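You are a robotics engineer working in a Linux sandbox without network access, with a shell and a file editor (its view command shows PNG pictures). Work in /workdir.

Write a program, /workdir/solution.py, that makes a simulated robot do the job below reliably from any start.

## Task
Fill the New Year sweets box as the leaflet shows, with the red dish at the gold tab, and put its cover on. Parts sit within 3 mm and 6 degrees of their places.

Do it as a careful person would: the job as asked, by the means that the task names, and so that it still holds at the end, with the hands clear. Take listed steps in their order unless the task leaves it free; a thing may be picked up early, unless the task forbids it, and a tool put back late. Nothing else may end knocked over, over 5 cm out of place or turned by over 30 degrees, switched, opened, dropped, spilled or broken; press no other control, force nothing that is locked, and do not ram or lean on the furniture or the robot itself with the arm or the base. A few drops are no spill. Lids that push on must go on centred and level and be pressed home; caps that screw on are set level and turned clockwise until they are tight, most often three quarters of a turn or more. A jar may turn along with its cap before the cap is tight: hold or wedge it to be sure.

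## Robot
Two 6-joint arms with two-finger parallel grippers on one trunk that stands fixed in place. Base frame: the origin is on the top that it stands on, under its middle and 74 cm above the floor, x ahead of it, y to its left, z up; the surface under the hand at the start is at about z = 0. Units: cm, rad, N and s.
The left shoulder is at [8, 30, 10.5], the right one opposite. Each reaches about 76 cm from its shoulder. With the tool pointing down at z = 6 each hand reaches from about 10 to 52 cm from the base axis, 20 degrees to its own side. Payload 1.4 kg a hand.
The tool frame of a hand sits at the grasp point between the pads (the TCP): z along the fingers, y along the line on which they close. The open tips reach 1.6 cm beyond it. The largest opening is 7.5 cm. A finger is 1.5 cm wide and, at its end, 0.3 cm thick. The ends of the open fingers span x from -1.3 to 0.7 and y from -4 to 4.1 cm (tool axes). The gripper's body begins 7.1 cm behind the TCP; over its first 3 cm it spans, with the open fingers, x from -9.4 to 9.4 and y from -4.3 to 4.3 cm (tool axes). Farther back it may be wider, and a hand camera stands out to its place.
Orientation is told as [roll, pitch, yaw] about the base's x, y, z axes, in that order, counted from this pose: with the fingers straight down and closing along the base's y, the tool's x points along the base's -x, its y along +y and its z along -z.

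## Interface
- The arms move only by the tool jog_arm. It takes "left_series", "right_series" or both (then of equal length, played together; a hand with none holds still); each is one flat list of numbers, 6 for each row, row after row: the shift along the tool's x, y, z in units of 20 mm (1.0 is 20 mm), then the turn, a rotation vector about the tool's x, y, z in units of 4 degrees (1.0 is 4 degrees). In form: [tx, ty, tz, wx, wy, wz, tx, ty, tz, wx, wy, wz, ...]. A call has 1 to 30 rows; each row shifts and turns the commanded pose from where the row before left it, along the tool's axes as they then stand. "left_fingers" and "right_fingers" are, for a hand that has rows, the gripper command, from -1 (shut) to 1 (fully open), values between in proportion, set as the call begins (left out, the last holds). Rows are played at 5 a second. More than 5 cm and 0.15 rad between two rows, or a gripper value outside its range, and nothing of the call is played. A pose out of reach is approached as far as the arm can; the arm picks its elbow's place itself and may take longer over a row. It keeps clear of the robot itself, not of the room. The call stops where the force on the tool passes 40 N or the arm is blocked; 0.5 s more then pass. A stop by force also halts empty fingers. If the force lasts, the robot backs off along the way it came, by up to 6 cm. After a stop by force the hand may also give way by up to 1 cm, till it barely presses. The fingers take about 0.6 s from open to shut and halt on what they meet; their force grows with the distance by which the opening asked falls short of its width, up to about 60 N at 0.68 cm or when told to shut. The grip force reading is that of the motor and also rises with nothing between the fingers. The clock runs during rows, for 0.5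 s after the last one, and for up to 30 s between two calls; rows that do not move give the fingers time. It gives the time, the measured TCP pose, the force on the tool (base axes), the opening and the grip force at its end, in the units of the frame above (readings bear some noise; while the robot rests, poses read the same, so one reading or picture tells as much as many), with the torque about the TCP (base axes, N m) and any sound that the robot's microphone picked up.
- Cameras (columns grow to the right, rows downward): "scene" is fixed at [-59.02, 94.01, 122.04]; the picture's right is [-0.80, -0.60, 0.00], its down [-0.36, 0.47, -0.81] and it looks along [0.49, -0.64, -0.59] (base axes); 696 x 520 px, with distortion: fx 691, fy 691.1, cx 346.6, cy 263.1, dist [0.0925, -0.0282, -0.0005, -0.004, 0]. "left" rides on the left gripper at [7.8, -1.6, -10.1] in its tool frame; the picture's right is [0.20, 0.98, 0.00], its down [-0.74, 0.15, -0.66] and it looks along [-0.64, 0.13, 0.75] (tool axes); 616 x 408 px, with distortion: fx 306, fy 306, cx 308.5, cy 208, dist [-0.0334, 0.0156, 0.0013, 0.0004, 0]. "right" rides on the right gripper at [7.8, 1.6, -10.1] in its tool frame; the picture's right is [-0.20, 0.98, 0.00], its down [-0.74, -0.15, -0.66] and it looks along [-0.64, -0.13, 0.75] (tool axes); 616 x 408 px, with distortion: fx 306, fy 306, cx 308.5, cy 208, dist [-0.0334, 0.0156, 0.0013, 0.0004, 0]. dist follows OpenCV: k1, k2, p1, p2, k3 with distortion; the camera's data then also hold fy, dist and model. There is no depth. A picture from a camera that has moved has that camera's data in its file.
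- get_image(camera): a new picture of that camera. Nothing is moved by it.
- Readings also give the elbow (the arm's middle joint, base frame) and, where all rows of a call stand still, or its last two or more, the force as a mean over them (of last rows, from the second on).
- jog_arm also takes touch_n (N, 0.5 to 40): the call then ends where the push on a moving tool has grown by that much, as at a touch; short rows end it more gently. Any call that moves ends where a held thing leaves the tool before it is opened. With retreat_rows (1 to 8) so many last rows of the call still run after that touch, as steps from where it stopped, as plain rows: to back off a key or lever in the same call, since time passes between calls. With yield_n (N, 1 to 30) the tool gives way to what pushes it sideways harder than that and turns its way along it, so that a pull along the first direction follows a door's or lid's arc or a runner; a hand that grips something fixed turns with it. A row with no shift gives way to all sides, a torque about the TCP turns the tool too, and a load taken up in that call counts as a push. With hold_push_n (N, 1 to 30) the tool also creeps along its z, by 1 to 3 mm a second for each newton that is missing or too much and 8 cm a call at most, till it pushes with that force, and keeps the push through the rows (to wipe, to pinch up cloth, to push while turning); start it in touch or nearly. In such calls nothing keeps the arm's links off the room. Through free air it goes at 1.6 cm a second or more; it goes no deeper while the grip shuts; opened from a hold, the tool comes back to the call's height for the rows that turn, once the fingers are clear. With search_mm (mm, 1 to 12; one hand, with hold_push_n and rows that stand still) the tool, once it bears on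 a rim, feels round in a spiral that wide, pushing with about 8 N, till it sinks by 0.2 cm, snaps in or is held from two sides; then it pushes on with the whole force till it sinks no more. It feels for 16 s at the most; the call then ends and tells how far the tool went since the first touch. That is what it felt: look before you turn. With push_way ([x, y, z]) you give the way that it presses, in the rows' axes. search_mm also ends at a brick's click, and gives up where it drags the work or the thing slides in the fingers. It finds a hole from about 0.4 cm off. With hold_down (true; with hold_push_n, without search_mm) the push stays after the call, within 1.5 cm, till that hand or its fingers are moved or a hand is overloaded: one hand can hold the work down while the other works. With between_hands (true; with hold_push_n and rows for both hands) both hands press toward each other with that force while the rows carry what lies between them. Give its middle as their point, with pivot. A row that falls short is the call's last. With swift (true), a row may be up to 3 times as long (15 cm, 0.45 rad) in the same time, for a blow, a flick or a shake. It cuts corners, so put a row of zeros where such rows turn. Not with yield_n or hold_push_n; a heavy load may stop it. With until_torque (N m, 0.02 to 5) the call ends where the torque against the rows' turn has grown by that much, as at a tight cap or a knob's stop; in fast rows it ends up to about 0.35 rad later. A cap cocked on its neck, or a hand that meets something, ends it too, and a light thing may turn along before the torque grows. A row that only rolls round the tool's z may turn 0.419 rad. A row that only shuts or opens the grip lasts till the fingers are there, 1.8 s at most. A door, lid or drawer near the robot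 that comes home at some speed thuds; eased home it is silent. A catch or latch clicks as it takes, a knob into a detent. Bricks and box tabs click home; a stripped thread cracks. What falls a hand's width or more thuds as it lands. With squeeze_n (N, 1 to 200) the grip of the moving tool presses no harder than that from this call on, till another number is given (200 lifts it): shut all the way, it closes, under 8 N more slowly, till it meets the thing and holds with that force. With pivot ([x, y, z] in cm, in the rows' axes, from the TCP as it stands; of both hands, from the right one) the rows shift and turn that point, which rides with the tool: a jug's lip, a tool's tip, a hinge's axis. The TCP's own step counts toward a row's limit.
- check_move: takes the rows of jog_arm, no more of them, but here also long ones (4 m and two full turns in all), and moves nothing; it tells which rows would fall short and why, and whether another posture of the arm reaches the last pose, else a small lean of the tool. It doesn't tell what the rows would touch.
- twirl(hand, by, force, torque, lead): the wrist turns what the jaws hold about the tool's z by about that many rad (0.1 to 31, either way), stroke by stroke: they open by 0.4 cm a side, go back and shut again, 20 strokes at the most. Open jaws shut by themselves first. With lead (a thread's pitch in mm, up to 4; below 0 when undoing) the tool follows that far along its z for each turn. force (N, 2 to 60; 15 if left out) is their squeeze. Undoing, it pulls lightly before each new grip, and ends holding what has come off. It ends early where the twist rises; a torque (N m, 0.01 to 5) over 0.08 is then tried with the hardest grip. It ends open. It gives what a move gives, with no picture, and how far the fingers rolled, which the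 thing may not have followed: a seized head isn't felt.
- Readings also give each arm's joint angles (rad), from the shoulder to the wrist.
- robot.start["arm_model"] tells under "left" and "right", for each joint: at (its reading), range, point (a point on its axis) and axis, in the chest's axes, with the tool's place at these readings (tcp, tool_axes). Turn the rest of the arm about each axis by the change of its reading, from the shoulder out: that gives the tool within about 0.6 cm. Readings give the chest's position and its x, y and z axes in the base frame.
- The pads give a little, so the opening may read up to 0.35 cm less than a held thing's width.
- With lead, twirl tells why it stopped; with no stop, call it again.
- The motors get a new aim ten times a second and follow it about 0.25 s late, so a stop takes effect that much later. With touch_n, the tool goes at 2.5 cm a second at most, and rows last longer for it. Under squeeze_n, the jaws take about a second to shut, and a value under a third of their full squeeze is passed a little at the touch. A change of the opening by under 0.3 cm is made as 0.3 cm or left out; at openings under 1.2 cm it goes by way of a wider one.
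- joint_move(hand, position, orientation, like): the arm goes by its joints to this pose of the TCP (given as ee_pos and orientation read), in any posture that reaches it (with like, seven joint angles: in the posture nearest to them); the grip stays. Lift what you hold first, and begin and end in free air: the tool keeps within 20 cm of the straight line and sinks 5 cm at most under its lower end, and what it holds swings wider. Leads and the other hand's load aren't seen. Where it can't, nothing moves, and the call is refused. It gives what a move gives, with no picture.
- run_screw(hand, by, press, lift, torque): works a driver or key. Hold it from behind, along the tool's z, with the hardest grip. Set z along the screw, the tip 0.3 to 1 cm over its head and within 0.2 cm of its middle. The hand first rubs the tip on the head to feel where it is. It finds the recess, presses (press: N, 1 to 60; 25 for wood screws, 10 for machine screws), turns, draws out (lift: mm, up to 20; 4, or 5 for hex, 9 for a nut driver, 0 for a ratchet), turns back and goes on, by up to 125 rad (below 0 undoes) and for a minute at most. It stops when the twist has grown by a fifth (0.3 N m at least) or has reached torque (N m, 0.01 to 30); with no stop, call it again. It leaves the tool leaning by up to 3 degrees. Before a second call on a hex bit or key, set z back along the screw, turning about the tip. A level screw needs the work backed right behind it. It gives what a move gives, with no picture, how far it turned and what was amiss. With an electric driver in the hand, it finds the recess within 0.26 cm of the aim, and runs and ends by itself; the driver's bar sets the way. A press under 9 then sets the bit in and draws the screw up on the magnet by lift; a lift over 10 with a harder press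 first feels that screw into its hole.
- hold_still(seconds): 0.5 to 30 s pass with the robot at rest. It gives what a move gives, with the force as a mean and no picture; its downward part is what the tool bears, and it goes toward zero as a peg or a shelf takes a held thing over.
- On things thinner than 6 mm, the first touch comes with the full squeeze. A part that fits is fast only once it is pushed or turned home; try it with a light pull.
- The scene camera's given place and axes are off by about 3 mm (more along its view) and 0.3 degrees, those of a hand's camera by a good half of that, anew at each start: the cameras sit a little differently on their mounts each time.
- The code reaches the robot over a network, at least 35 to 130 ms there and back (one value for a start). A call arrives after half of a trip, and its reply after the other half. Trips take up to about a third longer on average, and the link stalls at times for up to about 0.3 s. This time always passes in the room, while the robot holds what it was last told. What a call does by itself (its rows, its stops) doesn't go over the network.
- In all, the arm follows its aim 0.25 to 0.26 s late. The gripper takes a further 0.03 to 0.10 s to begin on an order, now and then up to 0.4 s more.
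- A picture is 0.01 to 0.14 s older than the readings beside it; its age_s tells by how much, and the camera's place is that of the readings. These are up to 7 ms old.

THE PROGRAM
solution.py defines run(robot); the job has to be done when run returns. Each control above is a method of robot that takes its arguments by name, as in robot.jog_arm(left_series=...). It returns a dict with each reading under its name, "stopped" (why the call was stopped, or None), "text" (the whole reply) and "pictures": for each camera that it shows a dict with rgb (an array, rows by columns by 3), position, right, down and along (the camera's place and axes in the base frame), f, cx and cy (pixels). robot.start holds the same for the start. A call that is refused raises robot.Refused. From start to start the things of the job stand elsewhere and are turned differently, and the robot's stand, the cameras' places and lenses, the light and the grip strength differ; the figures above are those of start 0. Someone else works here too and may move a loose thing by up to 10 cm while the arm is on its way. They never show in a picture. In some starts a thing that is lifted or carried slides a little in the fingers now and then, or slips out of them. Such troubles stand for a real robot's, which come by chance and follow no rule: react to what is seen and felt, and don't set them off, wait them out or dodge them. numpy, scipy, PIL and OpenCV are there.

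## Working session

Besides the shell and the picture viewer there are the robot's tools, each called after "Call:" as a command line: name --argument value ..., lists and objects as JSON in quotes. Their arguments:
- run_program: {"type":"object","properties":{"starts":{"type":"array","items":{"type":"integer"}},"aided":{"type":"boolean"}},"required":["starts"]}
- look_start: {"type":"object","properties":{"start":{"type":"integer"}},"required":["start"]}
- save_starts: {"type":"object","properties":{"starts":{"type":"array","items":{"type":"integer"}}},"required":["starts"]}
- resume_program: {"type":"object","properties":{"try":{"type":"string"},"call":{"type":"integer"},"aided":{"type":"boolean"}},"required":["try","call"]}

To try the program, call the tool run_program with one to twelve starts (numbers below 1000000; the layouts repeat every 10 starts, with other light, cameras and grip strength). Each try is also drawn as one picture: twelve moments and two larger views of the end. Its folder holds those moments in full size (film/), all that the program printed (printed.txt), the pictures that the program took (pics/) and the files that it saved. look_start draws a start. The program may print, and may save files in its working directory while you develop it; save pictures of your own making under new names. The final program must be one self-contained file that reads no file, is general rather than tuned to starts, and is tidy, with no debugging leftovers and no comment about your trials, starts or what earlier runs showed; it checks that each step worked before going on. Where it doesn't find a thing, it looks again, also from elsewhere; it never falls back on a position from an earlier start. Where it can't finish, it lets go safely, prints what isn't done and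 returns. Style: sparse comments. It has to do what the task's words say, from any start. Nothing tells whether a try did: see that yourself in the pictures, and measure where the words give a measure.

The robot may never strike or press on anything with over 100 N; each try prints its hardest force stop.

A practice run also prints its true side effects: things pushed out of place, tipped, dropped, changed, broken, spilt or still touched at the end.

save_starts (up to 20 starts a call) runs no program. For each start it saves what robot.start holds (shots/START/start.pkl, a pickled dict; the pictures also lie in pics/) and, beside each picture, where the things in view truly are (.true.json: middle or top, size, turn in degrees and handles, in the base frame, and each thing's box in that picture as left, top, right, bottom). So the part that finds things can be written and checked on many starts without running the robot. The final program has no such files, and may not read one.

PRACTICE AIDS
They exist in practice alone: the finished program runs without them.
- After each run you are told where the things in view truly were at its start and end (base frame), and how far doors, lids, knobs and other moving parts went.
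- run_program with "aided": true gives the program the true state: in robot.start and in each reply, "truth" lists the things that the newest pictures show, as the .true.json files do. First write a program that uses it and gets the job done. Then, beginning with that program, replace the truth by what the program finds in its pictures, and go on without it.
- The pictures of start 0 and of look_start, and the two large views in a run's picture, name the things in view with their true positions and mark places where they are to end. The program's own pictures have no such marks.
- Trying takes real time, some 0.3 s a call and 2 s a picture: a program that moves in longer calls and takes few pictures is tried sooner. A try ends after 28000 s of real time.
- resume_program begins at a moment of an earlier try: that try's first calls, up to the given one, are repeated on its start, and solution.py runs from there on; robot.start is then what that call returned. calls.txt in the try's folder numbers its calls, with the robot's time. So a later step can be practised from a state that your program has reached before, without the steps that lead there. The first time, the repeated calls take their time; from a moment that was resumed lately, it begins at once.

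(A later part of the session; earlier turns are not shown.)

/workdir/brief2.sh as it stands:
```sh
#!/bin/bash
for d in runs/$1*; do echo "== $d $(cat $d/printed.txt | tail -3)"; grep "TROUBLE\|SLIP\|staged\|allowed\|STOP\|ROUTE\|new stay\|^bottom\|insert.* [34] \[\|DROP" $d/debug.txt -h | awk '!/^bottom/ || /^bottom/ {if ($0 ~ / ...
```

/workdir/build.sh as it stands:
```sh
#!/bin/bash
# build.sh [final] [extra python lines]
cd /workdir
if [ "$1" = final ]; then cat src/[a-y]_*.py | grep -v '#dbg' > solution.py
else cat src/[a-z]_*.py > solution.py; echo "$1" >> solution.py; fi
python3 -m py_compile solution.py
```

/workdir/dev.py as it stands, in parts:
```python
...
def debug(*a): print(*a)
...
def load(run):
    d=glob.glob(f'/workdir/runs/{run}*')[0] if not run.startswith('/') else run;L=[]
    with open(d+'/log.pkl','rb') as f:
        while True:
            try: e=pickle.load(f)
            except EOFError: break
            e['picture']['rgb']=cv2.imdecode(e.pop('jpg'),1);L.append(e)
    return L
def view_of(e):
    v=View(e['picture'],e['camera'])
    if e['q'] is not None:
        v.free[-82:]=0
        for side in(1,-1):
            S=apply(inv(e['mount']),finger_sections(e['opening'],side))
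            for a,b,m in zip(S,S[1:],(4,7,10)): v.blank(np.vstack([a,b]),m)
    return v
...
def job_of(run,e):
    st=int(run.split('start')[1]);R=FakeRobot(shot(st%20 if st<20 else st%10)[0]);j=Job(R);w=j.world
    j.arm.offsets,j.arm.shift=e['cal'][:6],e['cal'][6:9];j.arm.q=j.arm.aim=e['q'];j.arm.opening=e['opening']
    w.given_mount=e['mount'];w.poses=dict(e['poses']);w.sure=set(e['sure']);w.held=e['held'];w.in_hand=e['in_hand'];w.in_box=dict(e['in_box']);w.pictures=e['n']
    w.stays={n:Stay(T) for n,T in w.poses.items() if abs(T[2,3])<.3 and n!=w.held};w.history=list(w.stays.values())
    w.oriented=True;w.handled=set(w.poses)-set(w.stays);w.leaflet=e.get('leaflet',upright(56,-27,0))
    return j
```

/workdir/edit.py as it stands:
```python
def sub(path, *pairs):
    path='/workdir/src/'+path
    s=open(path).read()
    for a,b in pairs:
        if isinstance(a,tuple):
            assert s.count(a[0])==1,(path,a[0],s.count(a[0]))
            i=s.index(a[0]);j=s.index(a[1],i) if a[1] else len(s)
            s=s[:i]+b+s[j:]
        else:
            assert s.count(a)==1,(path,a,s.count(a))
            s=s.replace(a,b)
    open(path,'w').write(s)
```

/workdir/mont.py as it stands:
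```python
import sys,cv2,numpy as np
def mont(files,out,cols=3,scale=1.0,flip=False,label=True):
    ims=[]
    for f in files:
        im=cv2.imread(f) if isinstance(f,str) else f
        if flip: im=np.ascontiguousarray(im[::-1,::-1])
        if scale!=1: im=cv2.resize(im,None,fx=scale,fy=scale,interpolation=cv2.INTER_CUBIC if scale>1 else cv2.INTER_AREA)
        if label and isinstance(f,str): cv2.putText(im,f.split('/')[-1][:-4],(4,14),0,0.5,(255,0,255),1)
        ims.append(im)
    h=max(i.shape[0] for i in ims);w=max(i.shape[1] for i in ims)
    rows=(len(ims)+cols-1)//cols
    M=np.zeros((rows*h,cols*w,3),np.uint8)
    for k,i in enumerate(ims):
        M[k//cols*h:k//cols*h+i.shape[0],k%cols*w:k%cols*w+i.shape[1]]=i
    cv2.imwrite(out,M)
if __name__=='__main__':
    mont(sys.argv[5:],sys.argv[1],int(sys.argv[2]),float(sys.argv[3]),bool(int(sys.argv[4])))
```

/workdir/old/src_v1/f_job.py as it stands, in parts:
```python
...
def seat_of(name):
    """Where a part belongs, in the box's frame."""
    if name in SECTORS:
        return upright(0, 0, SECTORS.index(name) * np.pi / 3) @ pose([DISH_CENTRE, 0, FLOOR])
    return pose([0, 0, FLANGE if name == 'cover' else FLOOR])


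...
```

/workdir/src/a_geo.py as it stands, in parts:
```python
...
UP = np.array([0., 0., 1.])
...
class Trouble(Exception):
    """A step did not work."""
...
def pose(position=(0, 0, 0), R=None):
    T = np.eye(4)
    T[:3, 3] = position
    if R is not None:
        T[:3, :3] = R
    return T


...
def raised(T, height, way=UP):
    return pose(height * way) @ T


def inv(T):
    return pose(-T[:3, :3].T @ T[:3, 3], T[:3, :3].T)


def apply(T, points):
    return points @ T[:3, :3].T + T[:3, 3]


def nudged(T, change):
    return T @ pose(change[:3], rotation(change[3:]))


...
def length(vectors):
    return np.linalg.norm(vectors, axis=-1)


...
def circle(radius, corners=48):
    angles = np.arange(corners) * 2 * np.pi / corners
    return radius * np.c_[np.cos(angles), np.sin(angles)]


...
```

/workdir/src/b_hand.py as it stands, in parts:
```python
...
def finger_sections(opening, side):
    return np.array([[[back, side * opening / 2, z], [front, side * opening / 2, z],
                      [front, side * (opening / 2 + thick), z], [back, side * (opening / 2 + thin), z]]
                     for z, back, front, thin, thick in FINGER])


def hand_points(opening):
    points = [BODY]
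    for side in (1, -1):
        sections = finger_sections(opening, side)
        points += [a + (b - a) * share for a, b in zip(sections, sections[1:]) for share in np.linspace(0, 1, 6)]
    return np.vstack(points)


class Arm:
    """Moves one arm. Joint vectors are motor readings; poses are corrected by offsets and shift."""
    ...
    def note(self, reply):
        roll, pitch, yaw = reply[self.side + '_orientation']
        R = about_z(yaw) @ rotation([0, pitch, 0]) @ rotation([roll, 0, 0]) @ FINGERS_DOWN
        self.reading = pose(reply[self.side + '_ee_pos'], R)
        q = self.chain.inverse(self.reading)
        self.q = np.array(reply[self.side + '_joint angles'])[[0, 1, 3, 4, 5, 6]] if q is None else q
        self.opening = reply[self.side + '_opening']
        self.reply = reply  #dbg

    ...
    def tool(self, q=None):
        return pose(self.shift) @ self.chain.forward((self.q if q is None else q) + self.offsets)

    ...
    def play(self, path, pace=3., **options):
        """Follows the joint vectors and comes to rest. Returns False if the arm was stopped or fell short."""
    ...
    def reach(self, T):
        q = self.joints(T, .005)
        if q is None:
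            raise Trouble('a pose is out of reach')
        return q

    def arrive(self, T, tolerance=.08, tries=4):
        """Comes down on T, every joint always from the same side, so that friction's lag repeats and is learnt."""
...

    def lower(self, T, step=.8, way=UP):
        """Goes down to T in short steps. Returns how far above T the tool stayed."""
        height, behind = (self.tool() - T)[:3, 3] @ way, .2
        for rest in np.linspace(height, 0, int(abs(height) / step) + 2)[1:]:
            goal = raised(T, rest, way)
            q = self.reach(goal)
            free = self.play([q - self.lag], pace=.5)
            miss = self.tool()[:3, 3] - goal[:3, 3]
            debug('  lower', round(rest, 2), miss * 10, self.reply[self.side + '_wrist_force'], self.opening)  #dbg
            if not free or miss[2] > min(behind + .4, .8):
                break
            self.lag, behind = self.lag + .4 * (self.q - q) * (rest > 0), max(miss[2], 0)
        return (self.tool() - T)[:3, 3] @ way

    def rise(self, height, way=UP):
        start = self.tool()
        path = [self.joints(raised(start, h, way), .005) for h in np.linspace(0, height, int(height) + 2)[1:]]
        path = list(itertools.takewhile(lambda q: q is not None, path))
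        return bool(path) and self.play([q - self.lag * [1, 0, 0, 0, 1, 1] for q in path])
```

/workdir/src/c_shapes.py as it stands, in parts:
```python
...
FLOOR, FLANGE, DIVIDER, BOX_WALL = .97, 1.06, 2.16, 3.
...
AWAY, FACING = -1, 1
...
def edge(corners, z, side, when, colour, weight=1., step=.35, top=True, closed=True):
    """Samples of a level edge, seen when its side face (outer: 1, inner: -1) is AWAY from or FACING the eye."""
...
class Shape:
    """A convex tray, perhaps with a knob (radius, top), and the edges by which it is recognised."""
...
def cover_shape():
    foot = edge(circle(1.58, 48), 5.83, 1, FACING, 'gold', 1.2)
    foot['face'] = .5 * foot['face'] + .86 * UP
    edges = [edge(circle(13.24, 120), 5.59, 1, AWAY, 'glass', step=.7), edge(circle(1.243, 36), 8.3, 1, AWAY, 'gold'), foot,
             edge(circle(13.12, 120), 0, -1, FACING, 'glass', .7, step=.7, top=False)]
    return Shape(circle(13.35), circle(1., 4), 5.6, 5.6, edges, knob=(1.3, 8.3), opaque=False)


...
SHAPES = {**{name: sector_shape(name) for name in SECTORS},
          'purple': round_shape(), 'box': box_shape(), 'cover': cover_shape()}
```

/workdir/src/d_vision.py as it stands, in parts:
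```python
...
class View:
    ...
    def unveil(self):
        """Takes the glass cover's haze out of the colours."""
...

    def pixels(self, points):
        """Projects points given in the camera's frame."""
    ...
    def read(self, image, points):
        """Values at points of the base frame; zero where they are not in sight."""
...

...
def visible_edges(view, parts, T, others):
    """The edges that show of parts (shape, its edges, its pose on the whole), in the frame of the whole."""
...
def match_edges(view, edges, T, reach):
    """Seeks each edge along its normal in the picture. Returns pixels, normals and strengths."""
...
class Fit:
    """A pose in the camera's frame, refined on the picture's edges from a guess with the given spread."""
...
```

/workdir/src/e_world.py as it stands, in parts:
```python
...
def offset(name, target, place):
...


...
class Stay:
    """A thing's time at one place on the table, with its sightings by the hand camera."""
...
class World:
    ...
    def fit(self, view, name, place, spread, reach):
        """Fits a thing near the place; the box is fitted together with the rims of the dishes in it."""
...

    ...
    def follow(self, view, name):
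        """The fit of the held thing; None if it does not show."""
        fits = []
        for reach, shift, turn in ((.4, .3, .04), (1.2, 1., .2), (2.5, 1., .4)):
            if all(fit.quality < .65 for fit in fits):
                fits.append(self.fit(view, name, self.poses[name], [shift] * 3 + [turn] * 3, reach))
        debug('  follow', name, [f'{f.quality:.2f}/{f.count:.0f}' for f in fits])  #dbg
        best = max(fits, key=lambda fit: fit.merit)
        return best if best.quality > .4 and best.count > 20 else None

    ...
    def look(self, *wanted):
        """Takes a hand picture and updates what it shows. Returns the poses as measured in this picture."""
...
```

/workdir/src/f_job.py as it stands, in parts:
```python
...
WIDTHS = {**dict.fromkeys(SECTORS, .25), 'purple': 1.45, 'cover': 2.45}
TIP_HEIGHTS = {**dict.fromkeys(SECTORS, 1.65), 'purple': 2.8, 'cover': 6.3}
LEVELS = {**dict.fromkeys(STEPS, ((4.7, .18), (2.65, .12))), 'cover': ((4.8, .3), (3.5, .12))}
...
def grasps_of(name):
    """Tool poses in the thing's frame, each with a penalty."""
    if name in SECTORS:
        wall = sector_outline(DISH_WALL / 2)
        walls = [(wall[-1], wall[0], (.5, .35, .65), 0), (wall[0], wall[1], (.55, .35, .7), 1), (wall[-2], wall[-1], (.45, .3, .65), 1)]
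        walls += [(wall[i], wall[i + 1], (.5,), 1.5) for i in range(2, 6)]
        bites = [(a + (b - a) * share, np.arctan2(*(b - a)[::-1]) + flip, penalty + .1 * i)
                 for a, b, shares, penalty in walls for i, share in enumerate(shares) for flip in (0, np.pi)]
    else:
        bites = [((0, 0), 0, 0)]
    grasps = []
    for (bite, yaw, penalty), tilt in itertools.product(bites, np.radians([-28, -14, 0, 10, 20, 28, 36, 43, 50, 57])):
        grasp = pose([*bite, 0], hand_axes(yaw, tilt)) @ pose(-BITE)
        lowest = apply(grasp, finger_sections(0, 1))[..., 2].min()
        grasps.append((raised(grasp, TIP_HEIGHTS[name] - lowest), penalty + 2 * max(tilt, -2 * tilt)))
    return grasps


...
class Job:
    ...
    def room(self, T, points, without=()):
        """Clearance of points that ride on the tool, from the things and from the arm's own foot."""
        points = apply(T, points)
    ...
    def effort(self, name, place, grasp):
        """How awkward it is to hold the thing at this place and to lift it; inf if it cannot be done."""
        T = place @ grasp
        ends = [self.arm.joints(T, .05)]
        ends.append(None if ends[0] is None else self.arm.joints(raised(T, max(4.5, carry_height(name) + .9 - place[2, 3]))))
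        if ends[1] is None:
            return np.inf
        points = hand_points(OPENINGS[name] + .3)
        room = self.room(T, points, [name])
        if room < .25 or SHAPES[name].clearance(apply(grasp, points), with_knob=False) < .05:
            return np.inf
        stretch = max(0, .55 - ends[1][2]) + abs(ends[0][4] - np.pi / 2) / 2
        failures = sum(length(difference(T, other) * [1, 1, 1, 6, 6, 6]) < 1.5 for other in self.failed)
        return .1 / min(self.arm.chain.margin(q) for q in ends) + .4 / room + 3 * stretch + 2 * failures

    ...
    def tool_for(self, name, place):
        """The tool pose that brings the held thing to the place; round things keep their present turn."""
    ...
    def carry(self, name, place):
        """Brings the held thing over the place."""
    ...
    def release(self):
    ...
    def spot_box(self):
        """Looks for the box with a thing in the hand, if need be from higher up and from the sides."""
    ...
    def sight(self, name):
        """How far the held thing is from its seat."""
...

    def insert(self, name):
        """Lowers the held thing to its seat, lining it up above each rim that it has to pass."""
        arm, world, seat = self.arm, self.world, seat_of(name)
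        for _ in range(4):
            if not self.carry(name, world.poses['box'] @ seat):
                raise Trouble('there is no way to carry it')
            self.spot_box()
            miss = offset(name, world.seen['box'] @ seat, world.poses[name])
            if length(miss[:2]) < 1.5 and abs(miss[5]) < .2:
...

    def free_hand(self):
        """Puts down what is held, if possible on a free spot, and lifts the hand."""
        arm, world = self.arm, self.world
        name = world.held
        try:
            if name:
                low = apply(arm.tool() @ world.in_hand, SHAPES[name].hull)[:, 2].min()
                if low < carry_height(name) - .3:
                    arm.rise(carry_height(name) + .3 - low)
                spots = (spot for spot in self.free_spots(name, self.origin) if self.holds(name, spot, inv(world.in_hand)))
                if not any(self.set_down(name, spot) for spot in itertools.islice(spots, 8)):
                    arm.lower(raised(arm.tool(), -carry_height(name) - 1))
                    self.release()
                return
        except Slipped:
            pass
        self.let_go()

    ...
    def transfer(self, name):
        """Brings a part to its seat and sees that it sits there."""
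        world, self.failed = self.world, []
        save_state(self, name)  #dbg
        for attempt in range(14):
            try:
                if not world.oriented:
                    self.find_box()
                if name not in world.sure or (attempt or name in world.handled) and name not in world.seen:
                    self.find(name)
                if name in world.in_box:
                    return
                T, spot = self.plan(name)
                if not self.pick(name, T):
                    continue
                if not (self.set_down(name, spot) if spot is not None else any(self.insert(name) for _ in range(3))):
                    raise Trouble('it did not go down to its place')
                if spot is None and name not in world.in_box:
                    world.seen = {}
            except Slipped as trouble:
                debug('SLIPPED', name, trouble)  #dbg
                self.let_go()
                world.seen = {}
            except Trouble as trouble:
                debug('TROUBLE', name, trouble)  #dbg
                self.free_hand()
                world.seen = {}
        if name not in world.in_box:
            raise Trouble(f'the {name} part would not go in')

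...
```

```bash
cd /workdir; cat > ba4.py <<'E'
from dev import *
from scipy.optimize import least_squares
TR={'012_start1':None,'012_start3':None,'013_start5':(.18,.06),'015_start5':(.08,.06),'016_start20':(.2,-.05),'016_start22':(.2,.1),'016_start24':(.17,-.1),'016_start26':(.1,0),'016_start27':(.2,-.08)}
def mk(**p):
    foot=edge(circle(p['rb'],48),p['hb'],1,FACING,'gold',1.2,step=9);foot['face']=.5*foot['face']+.86*UP
    edges=[edge(circle(p['R'],120),p['H'],1,AWAY,'glass',step=9),edge(circle(p['Rb'],120),p['zb'],-1,FACING,'glass',.7,step=9,top=False),edge(circle(p['rk'],36),p['hk'],1,AWAY,'gold',step=9),foot]
    return Shape(circle(13.35),circle(1.,4),5.6,5.6,edges,opaque=False)
obs=[]
for run,tr in TR.items():
    L=load(run);held=[i for i,e in enumerate(L) if e.get('held')=='cover']
    for i,e in enumerate(L):
        if 'cover' not in e['fits']: continue
        near=length((e['poses']['cover']-e['poses']['box'])[:2,3])<3
        if not near: continue
        seated=i>=held[-1]
        if seated and tr is None or not seated and e['poses']['cover'][2,3]<3: continue
        v=view_of(e);v.unveil();w=job_of(run,e).world;tie=None
        if seated:
            b=w.fit(v,'box',w.poses['box'],(1,1,.4,.03,.03,.15),.7)
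            if b.count<120: continue
            B=v.camera@b.pose;tie=b.pose@pose(B[:3,:3].T@[*tr,0]+[0,0,1.06])
        others=[(SHAPES[o],inv(v.camera)@T) for o,T in e['poses'].items() if o!='cover' and o in e['sure']]
        obs.append([v,e['fits']['cover'][0],others,tie,run,i,e])
par=dict(R=13.24,H=5.59,Rb=13.12,zb=0.,rk=1.243,hk=8.3,rb=1.58,hb=5.83);free=['H','Rb','rk','rb','hb','R','hk']
def report():
    sh=mk(**par)
    for o in obs:
        if o[3] is None: continue
        f=Fit(o[0],[(sh,sh.edges,pose())],o[1],o[2],(.3,.3,.3,.04,.04,.04),.4);d=(f.pose-o[3])[:3,3];d=o[0].camera[:3,:3]@d
        f_=o[0].camera[:3,2]*[1,1,0];f_/=length(f_)
        print(o[4],o[5],o[6]['held'],f'{f.quality:.2f}/{f.count:.0f}','fwd %.1f side %.1f z %.1f'%(d@f_*10,d@np.cross(UP,f_)*10,d[2]*10),np.degrees(offset('cover',o[3],f.pose)[3:5]))
report()
for it in range(4):
    sh=mk(**par);data=[]
    D=np.array([(mk(**{**par,f:par[f]+1e-5}).edges['point']-sh.edges['point'])/1e-5 for f in free])
    for o in obs:
        E=visible_edges(o[0],[(sh,sh.edges,pose())],o[1],o[2])
        idx=np.array([np.abs(sh.edges['point']-p).sum(1).argmin() for p in E['point']])
        data.append((idx,match_edges(o[0],E,o[1],[4,3,2.5,2][it])))
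    n=len(free)
    def res(x):
        out=[]
        for i,(o,(idx,(q,nn,g))) in enumerate(zip(obs,data)):
            P=sh.edges['point'][idx]+np.tensordot(x[:n],D[:,idx],1);T=nudged(o[1],x[n+6*i:][:6])
            out.append(((o[0].pixels(apply(T,P))-q)*nn).sum(1)*np.sqrt(g));out.append([x[n+6*i+5]*100])
            if o[3] is not None: out.append(np.repeat(offset('cover',o[3],T)[:5]/[.2,.2,.2,.02,.02],25))
        return np.concatenate(out+[x[:n]])
    s=least_squares(res,np.zeros(n+6*len(obs)),loss='cauchy',f_scale=[1,.7,.5,.5][it],max_nfev=8)
    for f,d in zip(free,s.x): par[f]+=float(d)
    for i,o in enumerate(obs): o[1]=nudged(o[1],s.x[n+6*i:][:6])
    print({k:round(v,3) for k,v in par.items()},'mad',np.median(np.abs(s.fun[s.fun!=0])).round(3))
report()
E
time python3 ba4.py
```

```text
013_start5 88 cover 0.63/60 fwd -4.7 side 0.1 z 1.0 [0.99 0.32]
013_start5 89 None 0.88/101 fwd -2.8 side 0.0 z 0.6 [-0.44  0.08]
013_start5 90 None 0.83/119 fwd -1.3 side -0.2 z 0.6 [-0.04  0.06]
013_start5 91 None 0.80/108 fwd -1.0 side 0.0 z 0.4 [0.55 0.05]
013_start5 92 None 1.00/43 fwd -1.2 side 0.8 z -0.1 [0.72 0.64]
013_start5 94 None 0.67/31 fwd -0.3 side -0.5 z -0.8 [-1.7  -0.28]
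013_start5 95 None 0.87/58 fwd -1.5 side 0.8 z 0.5 [0.78 0.36]
013_start5 96 None 0.81/97 fwd -1.0 side -1.0 z 0.2 [-0.4  -0.91]
013_start5 97 None 0.79/83 fwd -1.3 side 1.1 z 0.3 [ 0.5  -0.24]
015_start5 12 cover 0.78/74 fwd -2.6 side 0.4 z 1.5 [0.72 0.09]
015_start5 13 None 0.86/107 fwd -1.6 side 0.9 z 0.3 [0.07 0.28]
016_start20 85 cover 0.83/59 fwd -1.4 side 0.6 z 0.8 [0.04 0.45]
016_start20 86 None 0.85/117 fwd -1.1 side 0.8 z -0.1 [0.15 0.15]
016_start22 85 cover 0.85/68 fwd -2.0 side -0.3 z 0.9 [0.41 0.41]
016_start22 86 None 0.84/113 fwd -1.1 side -0.1 z -0.7 [-0.25  0.17]
016_start24 70 cover 0.77/67 fwd -1.9 side 0.7 z 0.5 [0.09 0.16]
016_start24 71 None 0.92/117 fwd -0.4 side 0.9 z -1.2 [-0.42 -0.16]
016_start26 88 cover 0.55/51 fwd -1.1 side -0.3 z 0.4 [-0.3  -0.18]
016_start26 89 None 0.81/81 fwd -1.8 side 0.1 z -0.0 [ 0.08 -0.04]
016_start27 82 cover 0.84/63 fwd -1.4 side 0.7 z -0.1 [ 0.28 -0.07]
016_start27 83 None 0.87/117 fwd -1.1 side 0.7 z -0.8 [0.08 0.2 ]
{'R': 13.27, 'H': 5.586, 'Rb': 13.082, 'zb': 0.0, 'rk': 1.256, 'hk': 8.262, 'rb': 1.591, 'hb': 5.773} mad 0.22
{'R': 13.267, 'H': 5.605, 'Rb': 13.109, 'zb': 0.0, 'rk': 1.25, 'hk': 8.255, 'rb': 1.603, 'hb': 5.736} mad 0.185
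{'R': 13.259, 'H': 5.614, 'Rb': 13.118, 'zb': 0.0, 'rk': 1.243, 'hk': 8.26, 'rb': 1.604, 'hb': 5.733} mad 0.175
{'R': 13.254, 'H': 5.617, 'Rb': 13.119, 'zb': 0.0, 'rk': 1.24, 'hk': 8.262, 'rb': 1.604, 'hb': 5.732} mad 0.169
013_start5 88 cover 0.65/62 fwd -0.0 side 0.2 z -0.2 [0.9  0.11]
013_start5 89 None 0.87/99 fwd -1.0 side 0.1 z 0.1 [-0.27  0.09]
013_start5 90 None 0.79/113 fwd -0.8 side -0.3 z 0.4 [ 0.3  -0.21]
013_start5 91 None 0.80/107 fwd -0.6 side 0.0 z 0.2 [ 0.26 -0.21]
013_start5 92 None 1.00/43 fwd -0.1 side 0.2 z -0.3 [0.52 0.14]
013_start5 94 None 0.78/35 fwd -0.7 side -0.5 z -0.7 [-1.18 -0.35]
013_start5 95 None 0.91/60 fwd -1.1 side 1.0 z 0.9 [0.51 0.71]
013_start5 96 None 0.76/89 fwd -0.4 side -0.4 z -0.0 [-0.21 -0.64]
013_start5 97 None 0.80/84 fwd -0.0 side 0.4 z -0.5 [0.42 0.16]
015_start5 12 cover 0.77/73 fwd -0.2 side 0.7 z 0.9 [ 0.41 -0.28]
015_start5 13 None 0.85/107 fwd -0.3 side 0.9 z -0.2 [0.07 0.06]
016_start20 85 cover 0.80/57 fwd -0.5 side 0.6 z 0.6 [-0.14  0.06]
016_start20 86 None 0.85/116 fwd -0.2 side 0.8 z -0.5 [ 0.23 -0.13]
016_start22 85 cover 0.87/72 fwd -0.1 side -0.3 z 0.5 [0.37 0.27]
016_start22 86 None 0.83/113 fwd 0.1 side -0.1 z -1.3 [-0.21 -0.04]
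016_start24 70 cover 0.76/67 fwd -0.4 side 0.7 z 0.5 [-0.28  0.22]
016_start24 71 None 0.91/116 fwd 1.1 side 1.0 z -1.7 [-0.21 -0.12]
016_start26 88 cover 0.56/52 fwd 0.7 side -0.3 z 0.5 [-0.17  0.18]
016_start26 89 None 0.83/85 fwd 0.1 side 0.1 z -0.6 [ 0.12 -0.27]
016_start27 82 cover 0.81/62 fwd 0.2 side 0.8 z -0.6 [-0.05  0.21]
016_start27 83 None 0.87/116 fwd 0.0 side 0.7 z -1.2 [ 0.08 -0.03]
real	1m15.358s
user	1m24.377s
sys	0m1.219s
```

```bash
cd /workdir; python3 - <<'E'
from edit import sub
sub('c_shapes.py',
 ("circle(1.58, 48), 5.83", "circle(1.6, 48), 5.735"), ("circle(13.24, 120), 5.59", "circle(13.255, 120), 5.615"), ("circle(1.243, 36), 8.3,", "circle(1.24, 36), 8.265,"))
sub('b_hand.py',
 ("        self.opening = reply[self.side + '_opening']\n", "        self.opening, self.support = reply[self.side + '_opening'], reply[self.side + '_wrist_force'][2]\n"),
 (("    def lower(self", "    def rise"), '''    def lower(self, T, step=.8, way=UP):
        """Goes down to T in short steps, or until it bears on something. Returns how far above T the tool stayed."""
        height, in_air = (self.tool() - T)[:3, 3] @ way, self.support
        for rest in [*np.linspace(height, 0, int(abs(height) / step) + 2)[1:], 0, 0]:
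            goal = raised(T, rest, way)
            q = self.reach(goal)
            free = self.play([q - self.lag], pace=.5)
            miss, bearing = (self.tool() - goal)[2, 3], self.support - in_air > 2.5
            debug('  lower', round(rest, 2), (self.tool() - goal)[:3, 3] * 10, self.reply[self.side + '_wrist_force'], self.opening)  #dbg
            if not free or miss > (.35 if bearing else 1.) or rest == 0 and (bearing or miss < .25):
                break
            self.lag = self.lag + (.4 if rest else .7) * (self.q - q)
        return (self.tool() - T)[:3, 3] @ way

'''))
sub('f_job.py',
 ("        walls += [(wall[i], wall[i + 1], (.5,), 1.5) for i in range(2, 6)]\n", "        walls += [(wall[i], wall[i + 1], (.5,), 1.8) for i in range(2, 6)]\n"),
 ("        grasps.append((raised(grasp, TIP_HEIGHTS[name] - lowest)", "        tips = BOX_WALL - FLOOR + .27 if bite[0] > 3.2 else TIP_HEIGHTS[name]\n        grasps.append((raised(grasp, tips - lowest)"),
 ("        room = self.room(T, points, [name])\n", "        room = min(self.room(T, points, [name]), self.room(T, finger_tips(WIDTHS[name]), [name]) + .15)\n"),
 (("    def insert(self, name):", "    def free_hand"), '''    def hover(self, name):
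        """Brings the held thing over its seat, wherever the box stands by now."""
        world, seat = self.world, seat_of(name)
        for _ in range(4):
            if not self.carry(name, world.poses['box'] @ seat):
                raise Trouble('there is no way to carry it')
            self.spot_box()
            miss = offset(name, world.seen['box'] @ seat, world.poses[name])
            if length(miss[:2]) < 1.5 and abs(miss[5]) < .2:
                return

    def seat_tool(self, name, level):
        """The tool pose that has the held thing straight over its seat, with its foot at the level."""
        seat = seat_of(name)
        return raised(self.tool_for(name, self.world.seen['box'] @ seat), level - seat[2, 3])

    def line_up(self, name, level, tolerance, straight_down=False):
        for attempt in range(5):
            if straight_down and attempt == 0:
                self.arm.lower(self.seat_tool(name, level), 1.2)
            else:
                self.arm.arrive(self.seat_tool(name, level), .1, 3)
            miss = self.sight(name)
            debug('insert', level, attempt, miss[:3] * 10, np.degrees(miss[3:]), self.arm.opening)  #dbg
            if length(miss[:2]) + 3 * abs(miss[5]) < tolerance + .02 * attempt:
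                return

    def insert(self, name):
        """Lowers the held thing to its seat, lining it up above each rim that it has to pass."""
        world, floor, (upper, lower) = self.world, seat_of(name)[2, 3], LEVELS[name]
        self.hover(name)
        self.line_up(name, *upper)
        for attempt in range(6):
            self.line_up(name, *lower, straight_down=attempt == 0)
            self.arm.lower(self.seat_tool(name, floor - .12))
            miss = self.sight(name)
            debug('bottom', miss[:3] * 10, np.degrees(miss[3:]))  #dbg
            if miss[2] < .4 + .04 * attempt and length(miss[:2]) < (.5 if name == 'cover' else .16 + .04 * attempt):
                self.release()
                world.stays['box'] = Stay(world.poses['box'])
                world.look('box', name)
                return True
            self.arm.rise(max(.5, lower[0] + .5 - floor - miss[2]))
        return False

'''),
 ("else any(self.insert(name) for _ in range(3))):", "else self.insert(name)):"))
sub('b_chain.py',
 ("def hand_points(opening):", '''def finger_tips(opening):
    sections = np.hstack([finger_sections(opening, side)[:2] for side in (1, -1)])
    return np.vstack([sections[0] + (sections[1] - sections[0]) * share for share in (0, .15, .3)])


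def hand_points(opening):''')) if 'def hand_points' in open('/workdir/src/b_chain.py').read() else sub('b_hand.py',
 ("def hand_points(opening):", '''def finger_tips(opening):
    sections = np.hstack([finger_sections(opening, side)[:2] for side in (1, -1)])
    return np.vstack([sections[0] + (sections[1] - sections[0]) * share for share in (0, .15, .3)])


def hand_points(opening):'''))
E
python3 - <<'E'
from dev import *
for g,p in grasps_of('red')[2::10]: print(g[:3,3],round(p,2))
E
cat t6.py
```

```text
[-3.6   0.1   3.25] 0.0
[-3.6  -0.1   3.25] 0.0
[-3.6   0.76  3.25] 0.1
[-3.6   0.56  3.25] 0.1
[-3.6  -0.56  3.25] 0.2
[-3.6  -0.76  3.25] 0.2
[-0.49 -4.    3.25] 1.0
[-0.31 -4.1   3.25] 1.0
[-1.65 -3.32  3.25] 1.1
[-1.48 -3.42  3.25] 1.1
[ 0.38 -4.5   3.25] 1.2
[ 0.56 -4.6   3.25] 1.2
[-0.31  4.1   3.25] 1.0
[-0.49  4.    3.25] 1.0
[0.56 4.6  3.25] 1.1
[0.38 4.5  3.25] 1.1
[-1.48  3.42  3.25] 1.2
[-1.65  3.32  3.25] 1.2
[ 3.19 -2.95  3.9 ] 1.8
[ 3.23 -2.76  3.9 ] 1.8
[ 3.51 -1.06  3.9 ] 1.8
[ 3.53 -0.86  3.9 ] 1.8
[3.53 0.86 3.9 ] 1.8
[3.51 1.06 3.9 ] 1.8
[3.23 2.76 3.9 ] 1.8
[3.19 2.95 3.9 ] 1.8
from dev import *
for run,i in(('011_start3',12),('011_start1',8)):
  L=load(run);j=job_of(run,L[i])
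  for name in STEPS:
    t=time.time()
    try: T,spot=j.plan(name)
    except Trouble as e: print(name,e);continue
    g=inv(j.world.poses[name])@T
    print('   ->',name,g[:3,3],round(np.degrees(np.arccos(-g[2,2]))),None if spot is None else spot[:2,3],round(time.time()-t,1))
```

```bash
cd /workdir; sed -i 's/if bite\[0\] > 3.2 else/if bite[0] > 3 else/' src/f_job.py
cat > inject.py <<'E'
import random
_play = Arm.play
_rng = random.Random()
def play(self, path, pace=3., **o):
    if self.gripping and pace == 2.2 and len(path) > 4 and _rng.random() < P_DROP:
        k = max(1, int(len(path) * _rng.uniform(.3, 1.1)))
        _play(self, path[:k], pace)
        debug('DROP at', self.tool()[:3, 3])
        w = self.opening
        self.gripping = False
        _play(self, [self.aim] * 2, right_fingers=2 * (w + 1.5) / 7.5 - 1)
        _play(self, [self.aim] * 4, right_fingers=-1)
        self.gripping = True
        return _play(self, path[k:] or [self.aim], pace)
    return _play(self, path, pace, **o)
Arm.play = play
E
./build.sh "P_DROP=.45
$(cat inject.py)"
```

```text
(no output)
```

Call:
run_program --starts '[28,29,31,33]'

```text
start 28: the program ran to its end; ended at 1301 s after 1001 calls; force stops 0; side effects: none; picture: runs/017_start28/film.png
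truly, at the start (base frame, cm): lacquer sweets box middle [26.1, -22.7, 1.5], turned 179.0 degrees; ginger dish middle [28.9, -63.1, 1.6], turned -75.0 degrees; lotus seed dish middle [48.7, -45.9, 1.6], turned 72.0 degrees; coconut dish middle [15.6, -48.3, 1.6], turned -98.0 degrees; melon seed dish middle [44.2, -65.6, 1.6], turned 77.0 degrees; kumquat dish middle [11.2, -67.9, 1.6], turned 42.0 degrees; winter melon dish middle [30.7, -45.6, 1.6], turned -68.0 degrees; peanut dish middle [49.5, -14.1, 2.5], turned -92.0 degrees; sweets box cover middle [41.9, 15.9, 4.2], turned -117.0 degrees; leaflet middle [65.7, -26.3, 13.3], turned -90.0 degrees
truly, at the end (base frame, cm): lacquer sweets box middle [26.0, -22.8, 1.5], turned 179.0 degrees; ginger dish middle [26.0, -15.3, 2.6], turned -1.0 degrees; lotus seed dish middle [18.9, -19.5, 2.6], turned 59.0 degrees; coconut dish middle [18.7, -27.7, 2.6], turned 118.0 degrees; melon seed dish middle [25.8, -31.9, 2.6], turned 179.0 degrees; kumquat dish middle [33.1, -27.9, 2.6], turned -121.0 degrees; winter melon dish middle [33.2, -19.7, 2.6], turned -61.0 degrees; peanut dish middle [25.9, -23.7, 3.5], turned -102.0 degrees; sweets box cover middle [26.0, -23.7, 5.2], turned -130.0 degrees; leaflet middle [65.7, -26.3, 13.3], turned -90.0 degrees; folded pink t-shirt middle [25.3, 90.7, 5.2], turned -90.0 degrees; folded white t-shirt middle [26.0, 90.7, 3.1], turned -89.0 degrees; folded blue t-shirt middle [24.7, 91.3, 1.0], turned -91.0 degrees
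solution.py:1242: RuntimeWarning: invalid value encountered in arccos
  debug('pick', name, change, 'grasp', grasp[:3, 3], np.degrees(np.arccos(-grasp[2, 2])), 'lean', np.degrees(lean_of(place)))  #dbg

start 29: the program ran to its end; ended at 845 s after 607 calls; force stops 0; side effects: none; picture: runs/017_start29/film.png
truly, at the start (base frame, cm): lacquer sweets box middle [27.5, -21.4, 1.5], turned -89.0 degrees; ginger dish middle [30.6, -63.4, 1.6], turned -85.0 degrees; lotus seed dish middle [46.8, -45.7, 1.6], turned 81.0 degrees; coconut dish middle [17.7, -43.2, 1.6], turned 30.0 degrees; melon seed dish middle [44.5, -60.6, 1.6], turned -176.0 degrees; kumquat dish middle [12.8, -64.8, 1.6], turned -23.0 degrees; winter melon dish middle [33.4, -46.3, 1.6], turned -89.0 degrees; peanut dish middle [49.1, -15.3, 2.5], turned -83.0 degrees; sweets box cover middle [36.7, 12.7, 4.2], turned -175.0 degrees
truly, at the end (base frame, cm): lacquer sweets box middle [26.2, -18.7, 1.5], turned -89.0 degrees; ginger dish middle [18.8, -19.0, 2.6], turned 91.0 degrees; lotus seed dish middle [23.0, -26.0, 2.6], turned 151.0 degrees; coconut dish middle [31.3, -25.7, 2.6], turned -149.0 degrees; melon seed dish middle [35.3, -18.5, 2.6], turned -87.0 degrees; kumquat dish middle [31.0, -11.3, 2.6], turned -29.0 degrees; winter melon dish middle [22.6, -11.6, 2.6], turned 31.0 degrees; peanut dish middle [26.9, -18.3, 4.9], turned -72.0 degrees; sweets box cover middle [27.3, -18.5, 6.2], turned -107.0 degrees
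Stopped: the cover part would not go in. Not in place: cover

start 31: the program ran to its end; ended at 141 s after 91 calls; force stops 0; side effects: none; picture: runs/017_start31/film.png
truly, at the start (base frame, cm): lacquer sweets box middle [26.9, -24.2, 1.5], turned -92.0 degrees; ginger dish middle [30.6, -61.7, 1.6], turned -86.0 degrees; lotus seed dish middle [45.1, -50.0, 1.6], turned -109.0 degrees; coconut dish middle [20.7, -46.0, 1.6], turned -95.0 degrees; melon seed dish middle [48.2, -69.8, 1.6], turned 66.0 degrees; kumquat dish middle [14.1, -59.9, 1.6], turned 5.0 degrees; winter melon dish middle [31.1, -45.8, 1.6], turned -91.0 degrees; peanut dish middle [48.8, -4.1, 2.5], turned -74.0 degrees; sweets box cover middle [42.0, 17.3, 4.2], turned -6.0 degrees
truly, at the end (base frame, cm): lacquer sweets box middle [26.9, -24.2, 1.5], turned -92.0 degrees; ginger dish middle [30.6, -61.7, 1.6], turned -86.0 degrees; lotus seed dish middle [45.1, -50.0, 1.6], turned -109.0 degrees; coconut dish middle [20.7, -46.0, 1.6], turned -95.0 degrees; melon seed dish middle [48.2, -69.8, 1.6], turned 66.0 degrees; kumquat dish middle [14.1, -59.9, 1.6], turned 5.0 degrees; winter melon dish middle [31.1, -45.8, 1.6], turned -91.0 degrees; peanut dish middle [48.8, -4.1, 2.5], turned -74.0 degrees; sweets box cover middle [42.0, 17.3, 4.2], turned -6.0 degrees
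Stopped: the cover part is not to be found. Not in place: red, blue, green, pink, white, yellow, purple, cover

start 33: the program ran to its end; ended at 147 s after 96 calls; force stops 0; side effects: none; picture: runs/017_start33/film.png
truly, at the start (base frame, cm): lacquer sweets box middle [29.1, -21.5, 1.5], turned -88.0 degrees; ginger dish middle [31.1, -72.0, 1.6], turned 84.0 degrees; lotus seed dish middle [45.9, -47.5, 1.6], turned -104.0 degrees; coconut dish middle [10.6, -46.8, 1.6], turned 34.0 degrees; melon seed dish middle [60.5, -60.1, 1.6], turned 11.0 degrees; kumquat dish middle [8.1, -65.8, 1.6], turned 144.0 degrees; winter melon dish middle [31.4, -52.1, 1.6], turned -83.0 degrees; peanut dish middle [49.9, -10.9, 2.5], turned -87.0 degrees; sweets box cover middle [36.0, 12.7, 4.2], turned 72.0 degrees; leaflet middle [65.7, -26.6, 13.3], turned -90.0 degrees
truly, at the end (base frame, cm): lacquer sweets box middle [29.1, -21.5, 1.5], turned -88.0 degrees; ginger dish middle [31.1, -72.0, 1.6], turned 84.0 degrees; lotus seed dish middle [45.9, -47.5, 1.6], turned -104.0 degrees; coconut dish middle [10.6, -46.8, 1.6], turned 34.0 degrees; melon seed dish middle [60.5, -60.1, 1.6], turned 11.0 degrees; kumquat dish middle [8.1, -65.8, 1.6], turned 144.0 degrees; winter melon dish middle [31.4, -52.1, 1.6], turned -83.0 degrees; peanut dish middle [49.9, -10.9, 2.5], turned -87.0 degrees; sweets box cover middle [36.0, 12.7, 4.2], turned 72.0 degrees
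Stopped: the cover part is not to be found. Not in place: red, blue, green, pink, white, yellow, purple, cover
```

```bash
cd /workdir; cut -c1-200 runs/017_start31/debug.txt; cut -c1-200 runs/017_start33/debug.txt | grep -A1 "sought cover" | head -30
```

```text
leaflet 0.07
  sought box ['0.96/261', '0.96/261', '0.96/261']
tab [0. 0. 0. 0. 0. 0.]
LOOK 1 t 11.2 tcp [ 24.54 -21.73  15.  ] box:0.96/261
  sought box ['0.82/222', '0.82/222', '0.83/223']
tab [0.   0.   0.   0.93 0.   0.  ]
LOOK 2 t 15.1 tcp [ 27.66 -24.89  14.91] box:0.83/223
  sought box ['0.86/231', '0.86/231', '0.86/231']
LOOK 3 t 21.2 tcp [ 26.23 -20.4   15.05] box:0.86/231
LOOK 4 t 29.1 tcp [ 28.74 -24.61  14.77] box:0.87/235 purple:0.73/106
LOOK 5 t 38.6 tcp [ 27.26 -20.47  14.73] box:0.89/244 green:0.62/100
  sought red ['0.89/118', '0.29/45', '0.43/55', '0.30/33']
LOOK 6 t 43.7 tcp [ 27.03 -56.87  14.04] red:0.89/118 green:0.83/83 yellow:0.65/68 white:0.86/63
  sought blue ['0.77/108', '0.26/41', '0.23/33', '0.78/108']
LOOK 7 t 46.5 tcp [ 18.64 -43.43  14.81] box:0.95/44 green:0.61/103 blue:0.78/108 white:0.92/150 pink:0.84/124
  sought cover ['0.26/40']
LOOK 8 t 53.7 tcp [36.06 11.79 12.7 ] 
  sought cover ['0.35/49']
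LOOK 9 t 56.8 tcp [38.71 11.74 12.37] 
  sought cover ['0.30/41']
LOOK 10 t 62.0 tcp [35.47 13.99 12.17] purple:0.70/102
  sought cover ['0.41/63']
LOOK 11 t 68.7 tcp [40.02 12.94 13.12] 
  sought cover ['0.30/51']
LOOK 12 t 77.7 tcp [35.96 15.56 12.78] 
  sought cover ['0.39/64']
LOOK 14 t 82.6 tcp [36.54 12.06 12.67] 
  sought cover ['0.33/47']
LOOK 15 t 85.7 tcp [38.68 11.68 12.34] 
  sought cover ['0.46/65']
LOOK 16 t 90.9 tcp [35.2  14.12 12.26] purple:0.69/99
  sought cover ['0.46/73']
LOOK 17 t 97.7 tcp [39.84 12.93 13.15] 
  sought cover ['0.32/53']
LOOK 18 t 106.6 tcp [35.83 15.65 12.97] 
  sought cover ['0.16/26']
LOOK 19 t 113.5 tcp [ 22.47 -45.06  17.65] red:0.81/112 blue:0.86/108 white:0.83/62 pink:0.91/36
  sought cover []
LOOK 20 t 116.1 tcp [ 10.2  -51.64  17.61] white:0.90/74
  sought cover ['0.08/11']
LOOK 21 t 119.8 tcp [ 28.38 -32.19  17.43] box:0.80/134 green:0.82/133 blue:0.80/58 yellow:0.67/97 pink:0.90/83
  sought cover ['0.15/21']
LOOK 22 t 122.2 tcp [ 26.09 -18.08  17.32] box:0.84/235 blue:0.86/30 pink:0.81/39
  sought cover ['0.13/19']
LOOK 23 t 124.6 tcp [16.64 -8.31 17.21] box:0.93/148 blue:0.58/61 purple:0.66/96
  sought cover []
LOOK 24 t 128.8 tcp [30.97  3.87 16.11] purple:0.86/125
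  sought cover []
LOOK 25 t 131.3 tcp [ 45.13 -16.17  16.31] purple:0.90/128
  sought cover ['0.07/10']
LOOK 26 t 133.9 tcp [ 45.19 -41.19  15.26] green:0.87/132 yellow:0.70/103
  sought cover ['0.18/28']
LOOK 27 t 136.4 tcp [ 31.27 -61.64  16.2 ] red:0.89/74 yellow:0.62/100
  sought cover []
LOOK 28 t 139.1 tcp [  7.86 -70.53  16.33] 
  sought cover ['0.23/38']
LOOK 10 t 55.9 tcp [32.26  8.14 13.16] 
  sought cover ['0.23/38']
LOOK 11 t 59.1 tcp [34.33  7.92 13.51] 
  sought cover ['0.24/37']
LOOK 12 t 64.4 tcp [30.89 10.18 13.36] box:0.89/45 purple:0.55/74
  sought cover ['0.32/52']
LOOK 13 t 71.4 tcp [35.54  9.16 13.89] 
  sought cover ['0.45/79']
LOOK 14 t 80.5 tcp [31.68 11.66 13.74] 
  sought cover ['0.29/50']
LOOK 16 t 85.6 tcp [31.8   8.4  13.75] 
  sought cover ['0.28/45']
LOOK 17 t 88.8 tcp [34.05  8.31 13.28] 
  sought cover ['0.23/37']
LOOK 18 t 94.1 tcp [30.69 10.54 13.23] box:0.88/41 purple:0.62/83
  sought cover ['0.25/44']
LOOK 19 t 100.9 tcp [35.08  9.56 13.74] 
  sought cover ['0.32/55']
LOOK 20 t 110.3 tcp [31.4  12.   13.52] 
  sought cover ['0.08/11']
LOOK 21 t 116.9 tcp [ 22.7  -45.76  17.19] red:0.85/130 blue:0.86/107 pink:0.97/79
  sought cover []
LOOK 22 t 119.5 tcp [ 10.54 -52.24  17.16] blue:0.80/102 white:0.93/120
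  sought cover ['0.10/12']
LOOK 23 t 123.2 tcp [ 28.86 -32.99  17.19] box:0.93/112 green:0.73/119 blue:0.77/92 yellow:0.75/43 pink:0.77/48
  sought cover ['0.35/20']
LOOK 24 t 125.9 tcp [ 26.79 -18.71  17.21] box:0.88/252 blue:0.73/118 purple:0.89/58
  sought cover ['0.10/16']
LOOK 25 t 128.3 tcp [17.13 -8.44 17.32] box:0.89/154 purple:0.57/79
```

```bash
cd /workdir; grep -n "" runs/017_start29/debug.txt | sed -n '/STATE purple/,/STATE cover/p' | grep -v "  arrive" | cut -c1-200; ./brief2.sh 017_start28
```

```text
283:STATE purple clock 328.2 pictures 62
284:plan purple 10 direct 1.49
285:LOOK 63 t 334.6 tcp [ 47.88 -14.31   9.47] purple:0.84/118
286:pick purple [ 0.01 -0.12 -0.06  0.    0.01 -0.  ] grasp [ 0.4  -0.07  4.61] 20.0 lean 0.41
289:  lower 1.2 [-0.34 -0.03 -1.82] [-0.1, 0.7, 0.2] 3.37
290:  lower 0.0 [-0.33 -0.47 -1.03] [0.7, 0.2, 1.0] 3.37
291:gripped 1.52 57.1 [-0.1, -0.1, 2.0] [-1.64 -0.49 -3.31]
292:  follow purple ['0.80/84']
293:LOOK 64 t 344.7 tcp [ 47.73 -14.32   8.7 ] purple:0.80/84
294:in hand [-1.32  0.48  2.63] [-0.27 -0.28  0.  ] 1.52
295:  follow purple ['0.74/77']
296:LOOK 65 t 349.2 tcp [ 27.46 -20.62   9.77] purple:0.74/77 box:0.85/336
299:  follow purple ['0.75/79']
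300:LOOK 66 t 352.2 tcp [ 27.36 -20.37   9.03] purple:0.75/79 box:0.81/346
301:insert 4.7 0 [ 0.94 -2.   37.75] [ 0.1  -0.43  0.  ] 1.52
303:  follow purple ['0.76/80']
304:LOOK 67 t 353.8 tcp [ 27.42 -20.59   8.94] purple:0.76/80 box:0.83/347 cover:0.63/30
305:insert 4.7 1 [ 0.87  0.25 37.16] [ 0.16 -0.05 -0.  ] 1.52
306:  lower 1.05 [-0.53 -0.38  0.08] [-0.1, 0.2, -0.9] 1.52
307:  lower 0.0 [-0.14 -0.12 -0.43] [0.2, 0.8, -1.0] 1.52
308:  follow purple ['0.86/77']
309:LOOK 68 t 356.9 tcp [ 27.48 -20.55   6.84] purple:0.86/77 box:0.81/349
310:insert 2.65 0 [-0.34  0.51 15.99] [0.24 0.45 0.  ] 1.52
311:  lower 1.16 [-0.13 -0.53 -0.76] [-0.5, 0.2, -1.1] 1.52
312:  lower 0.58 [-0.08 -0.15 -0.06] [0.4, -0.8, 0.0] 1.52
313:  lower 0.0 [ 0.09 -0.07  2.24] [0.1, -0.2, 3.9] 1.52
314:  follow purple ['0.84/76']
315:LOOK 69 t 360.6 tcp [ 27.45 -20.55   5.33] purple:0.84/76 box:0.71/308
316:bottom [-0.03  0.53  0.79] [ 0.09 -0.14  0.  ]
317:  as seated purple 0.91/112 0.91/111
318:seated? purple [-0.53  0.35  0.38] [ 0.05 -0.01 -0.  ]
319:LOOK 70 t 364.8 tcp [ 27.26 -20.66   9.72] box:0.78/382 purple:0.91/112 cover:0.62/31
320:  as seated red 0.74/65 0.76/67
321:  as seated green 0.92/97 0.92/97
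322:  as seated blue 0.97/67 0.97/67
323:  as seated yellow 0.87/121 0.88/124
324:  as seated white 0.93/89 0.92/89
325:  as seated pink 0.54/39 0.62/45
326:  as seated purple 0.90/107 0.92/111
327:seated? green [0.17 0.19 0.07] [-0.03  0.02 -0.28]
328:seated? purple [-0.1   0.12 -0.16] [ 0.04 -0.03 -0.  ]
329:seated? white [ 1.68  0.27 -0.06] [0.04 0.03 0.09]
330:seated? blue [0.52 0.26 0.04] [0.04 0.   0.5 ]
331:seated? red [0.19 1.08 0.04] [ 0.01 -0.01 -0.01]
332:seated? yellow [ 1.35  0.62 -0.37] [-0.09  0.15  0.69]
333:seated? pink [-0.27 -0.63 -3.07] [-1.    2.1   0.49]
334:LOOK 71 t 369.7 tcp [ 25.44 -25.91  19.4 ] box:0.79/563 red:0.74/65 green:0.92/97 blue:0.97/67 yellow:0.87/121 white:0.93/89 pink:0.62/45 purple:0.90/107 cover:0.78/65
335:STATE cover clock 369.7 pictures 71
== runs/017_start28 solution.py:1242: RuntimeWarning: invalid value encountered in arccos
  debug('pick', name, change, 'grasp', grasp[:3, 3], np.degrees(np.arccos(-grasp[2, 2])), 'lean', np.degrees(lean_of(place)))  #dbg
  new stay white 2.2
DROP at [ 25.98 -19.71   8.77]
SLIPPED red it has slipped out of the fingers
DROP at [ 22.42 -37.47   8.54]
SLIPPED blue it has slipped out of the fingers
DROP at [ 23.24 -34.43   9.18]
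SLIPPED blue it has slipped out of the fingers
DROP at [ 21.33 -17.27   9.44]
SLIPPED green it has slipped out of the fingers
NO ROUTE [ 22.2  -23.99  11.5 ]
TROUBLE green there is no way to it
NO ROUTE [ 21.79 -24.87  11.05]
TROUBLE green there is no way to it
NO ROUTE [ 22.25 -23.88  11.43]
TROUBLE green there is no way to it
  staged 4.95
TROUBLE green it did not go down to its place
DROP at [24.84 -3.49  9.34]
DROP at [ 26.48 -15.52   8.5 ]
insert 2.65 3 [ 2.34 -4.67 20.39] [-0.49  0.2   0.13] 0.23
insert 2.65 4 [ 2.52 -4.84 20.61] [ 0.01 -0.4   0.49] 0.23
bottom [  6.19 -13.76  18.34] [ 2.08 -1.06 -1.3 ]
  new stay purple 1.9
insert 2.65 3 [ 4.07 -6.81 20.84] [-1.82 -1.76  0.37] 0.23
insert 2.65 4 [ 3.72 -4.03 18.96] [-0.8  -0.25 -0.1 ] 0.23
bottom [ 3.61 -5.66 19.54] [-1.49 -0.75 -1.03]
insert 2.65 3 [ 1.84 -3.17 18.69] [-0.82 -0.53 -0.17] 0.23
insert 2.65 4 [ 0.76 -2.29 18.8 ] [-0.68 -0.61  0.12] 0.23
bottom [-1.04 -3.13 18.66] [-1.26  0.02 -0.24]
insert 2.65 3 [-2.79 -0.39 18.39] [-0.15  0.19 -0.09] 0.23
insert 2.65 4 [-3.4  -1.81 17.94] [-0.17  0.72 -0.01] 0.23
bottom [-4.62 -4.36 17.96] [-0.91  0.82 -0.02]
insert 2.65 3 [-1.04 -3.2  18.31] [-0.43  0.21 -0.19] 0.23
insert 2.65 4 [ 0.12 -4.4  18.87] [-1.1  -0.43 -0.55] 0.23
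bottom [ 0.45 -5.03 18.81] [-1.03 -0.57 -0.61]
  new stay purple 2.23
bottom [-4.05 -3.22 19.55] [-1.45 -0.61 -0.39]
TROUBLE green it did not go down to its place
DROP at [ 29.27 -22.83  12.53]
  new stay purple 1.82
TROUBLE green the fingers did not shut on it
DROP at [ 26.72 -23.28   9.18]
STOP stopped in row 5 (right hand): the held thing left the tool; the commanded pose is now the measured one [] [ 26.79 -48.05   7.54] 0.0
SLIPPED pink it has slipped out of the fingers
TROUBLE white it is not in sight
  staged 5.82
TROUBLE yellow the fingers did not get down to it
  staged 6.13
DROP at [ 38.3  -55.14   8.37]
SLIPPED yellow it has slipped out of the fingers
TROUBLE yellow the fingers did not get down to it
  not allowed 3.25 [ 40.97 -58.31   3.49] [ 25.86 -29.22   4.46]
bottom [ 1.28 -0.98  5.91] [-0.72  0.07 -0.26]
bottom [ 0.12 -1.53  5.92] [-0.92  0.6   0.14]
bottom [1.24 0.51 6.84] [ 0.2  -0.49 -0.25]
bottom [-0.27 -1.24  5.73] [-1.09  0.84  0.14]
bottom [1.01 0.05 6.3 ] [-0.17  0.04 -0.27]
bottom [ 0.65 -0.26  6.23] [-0.27 -0.01  0.18]
TROUBLE yellow it did not go down to its place
DROP at [ 31.89 -48.25   9.15]
TROUBLE cover it is not in sight
STOP stopped in row 6 (right hand): the held thing left the tool; the commanded pose is now the measured one [] [42.39 15.1  14.45] 0.0
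SLIPPED cover it has slipped out of the fingers
TROUBLE cover it does not show in the hand
TROUBLE cover it is not in sight
TROUBLE cover it is not in sight
TROUBLE cover it is not in sight
DROP at [33.72 -9.4  13.93]
SLIPPED cover it has slipped out of the fingers
STOP stopped in row 6 (right hand): the held thing left the tool; the commanded pose is now the measured one [] [33.45 -8.78 15.74] 0.0
SLIPPED cover it has slipped out of the fingers
```

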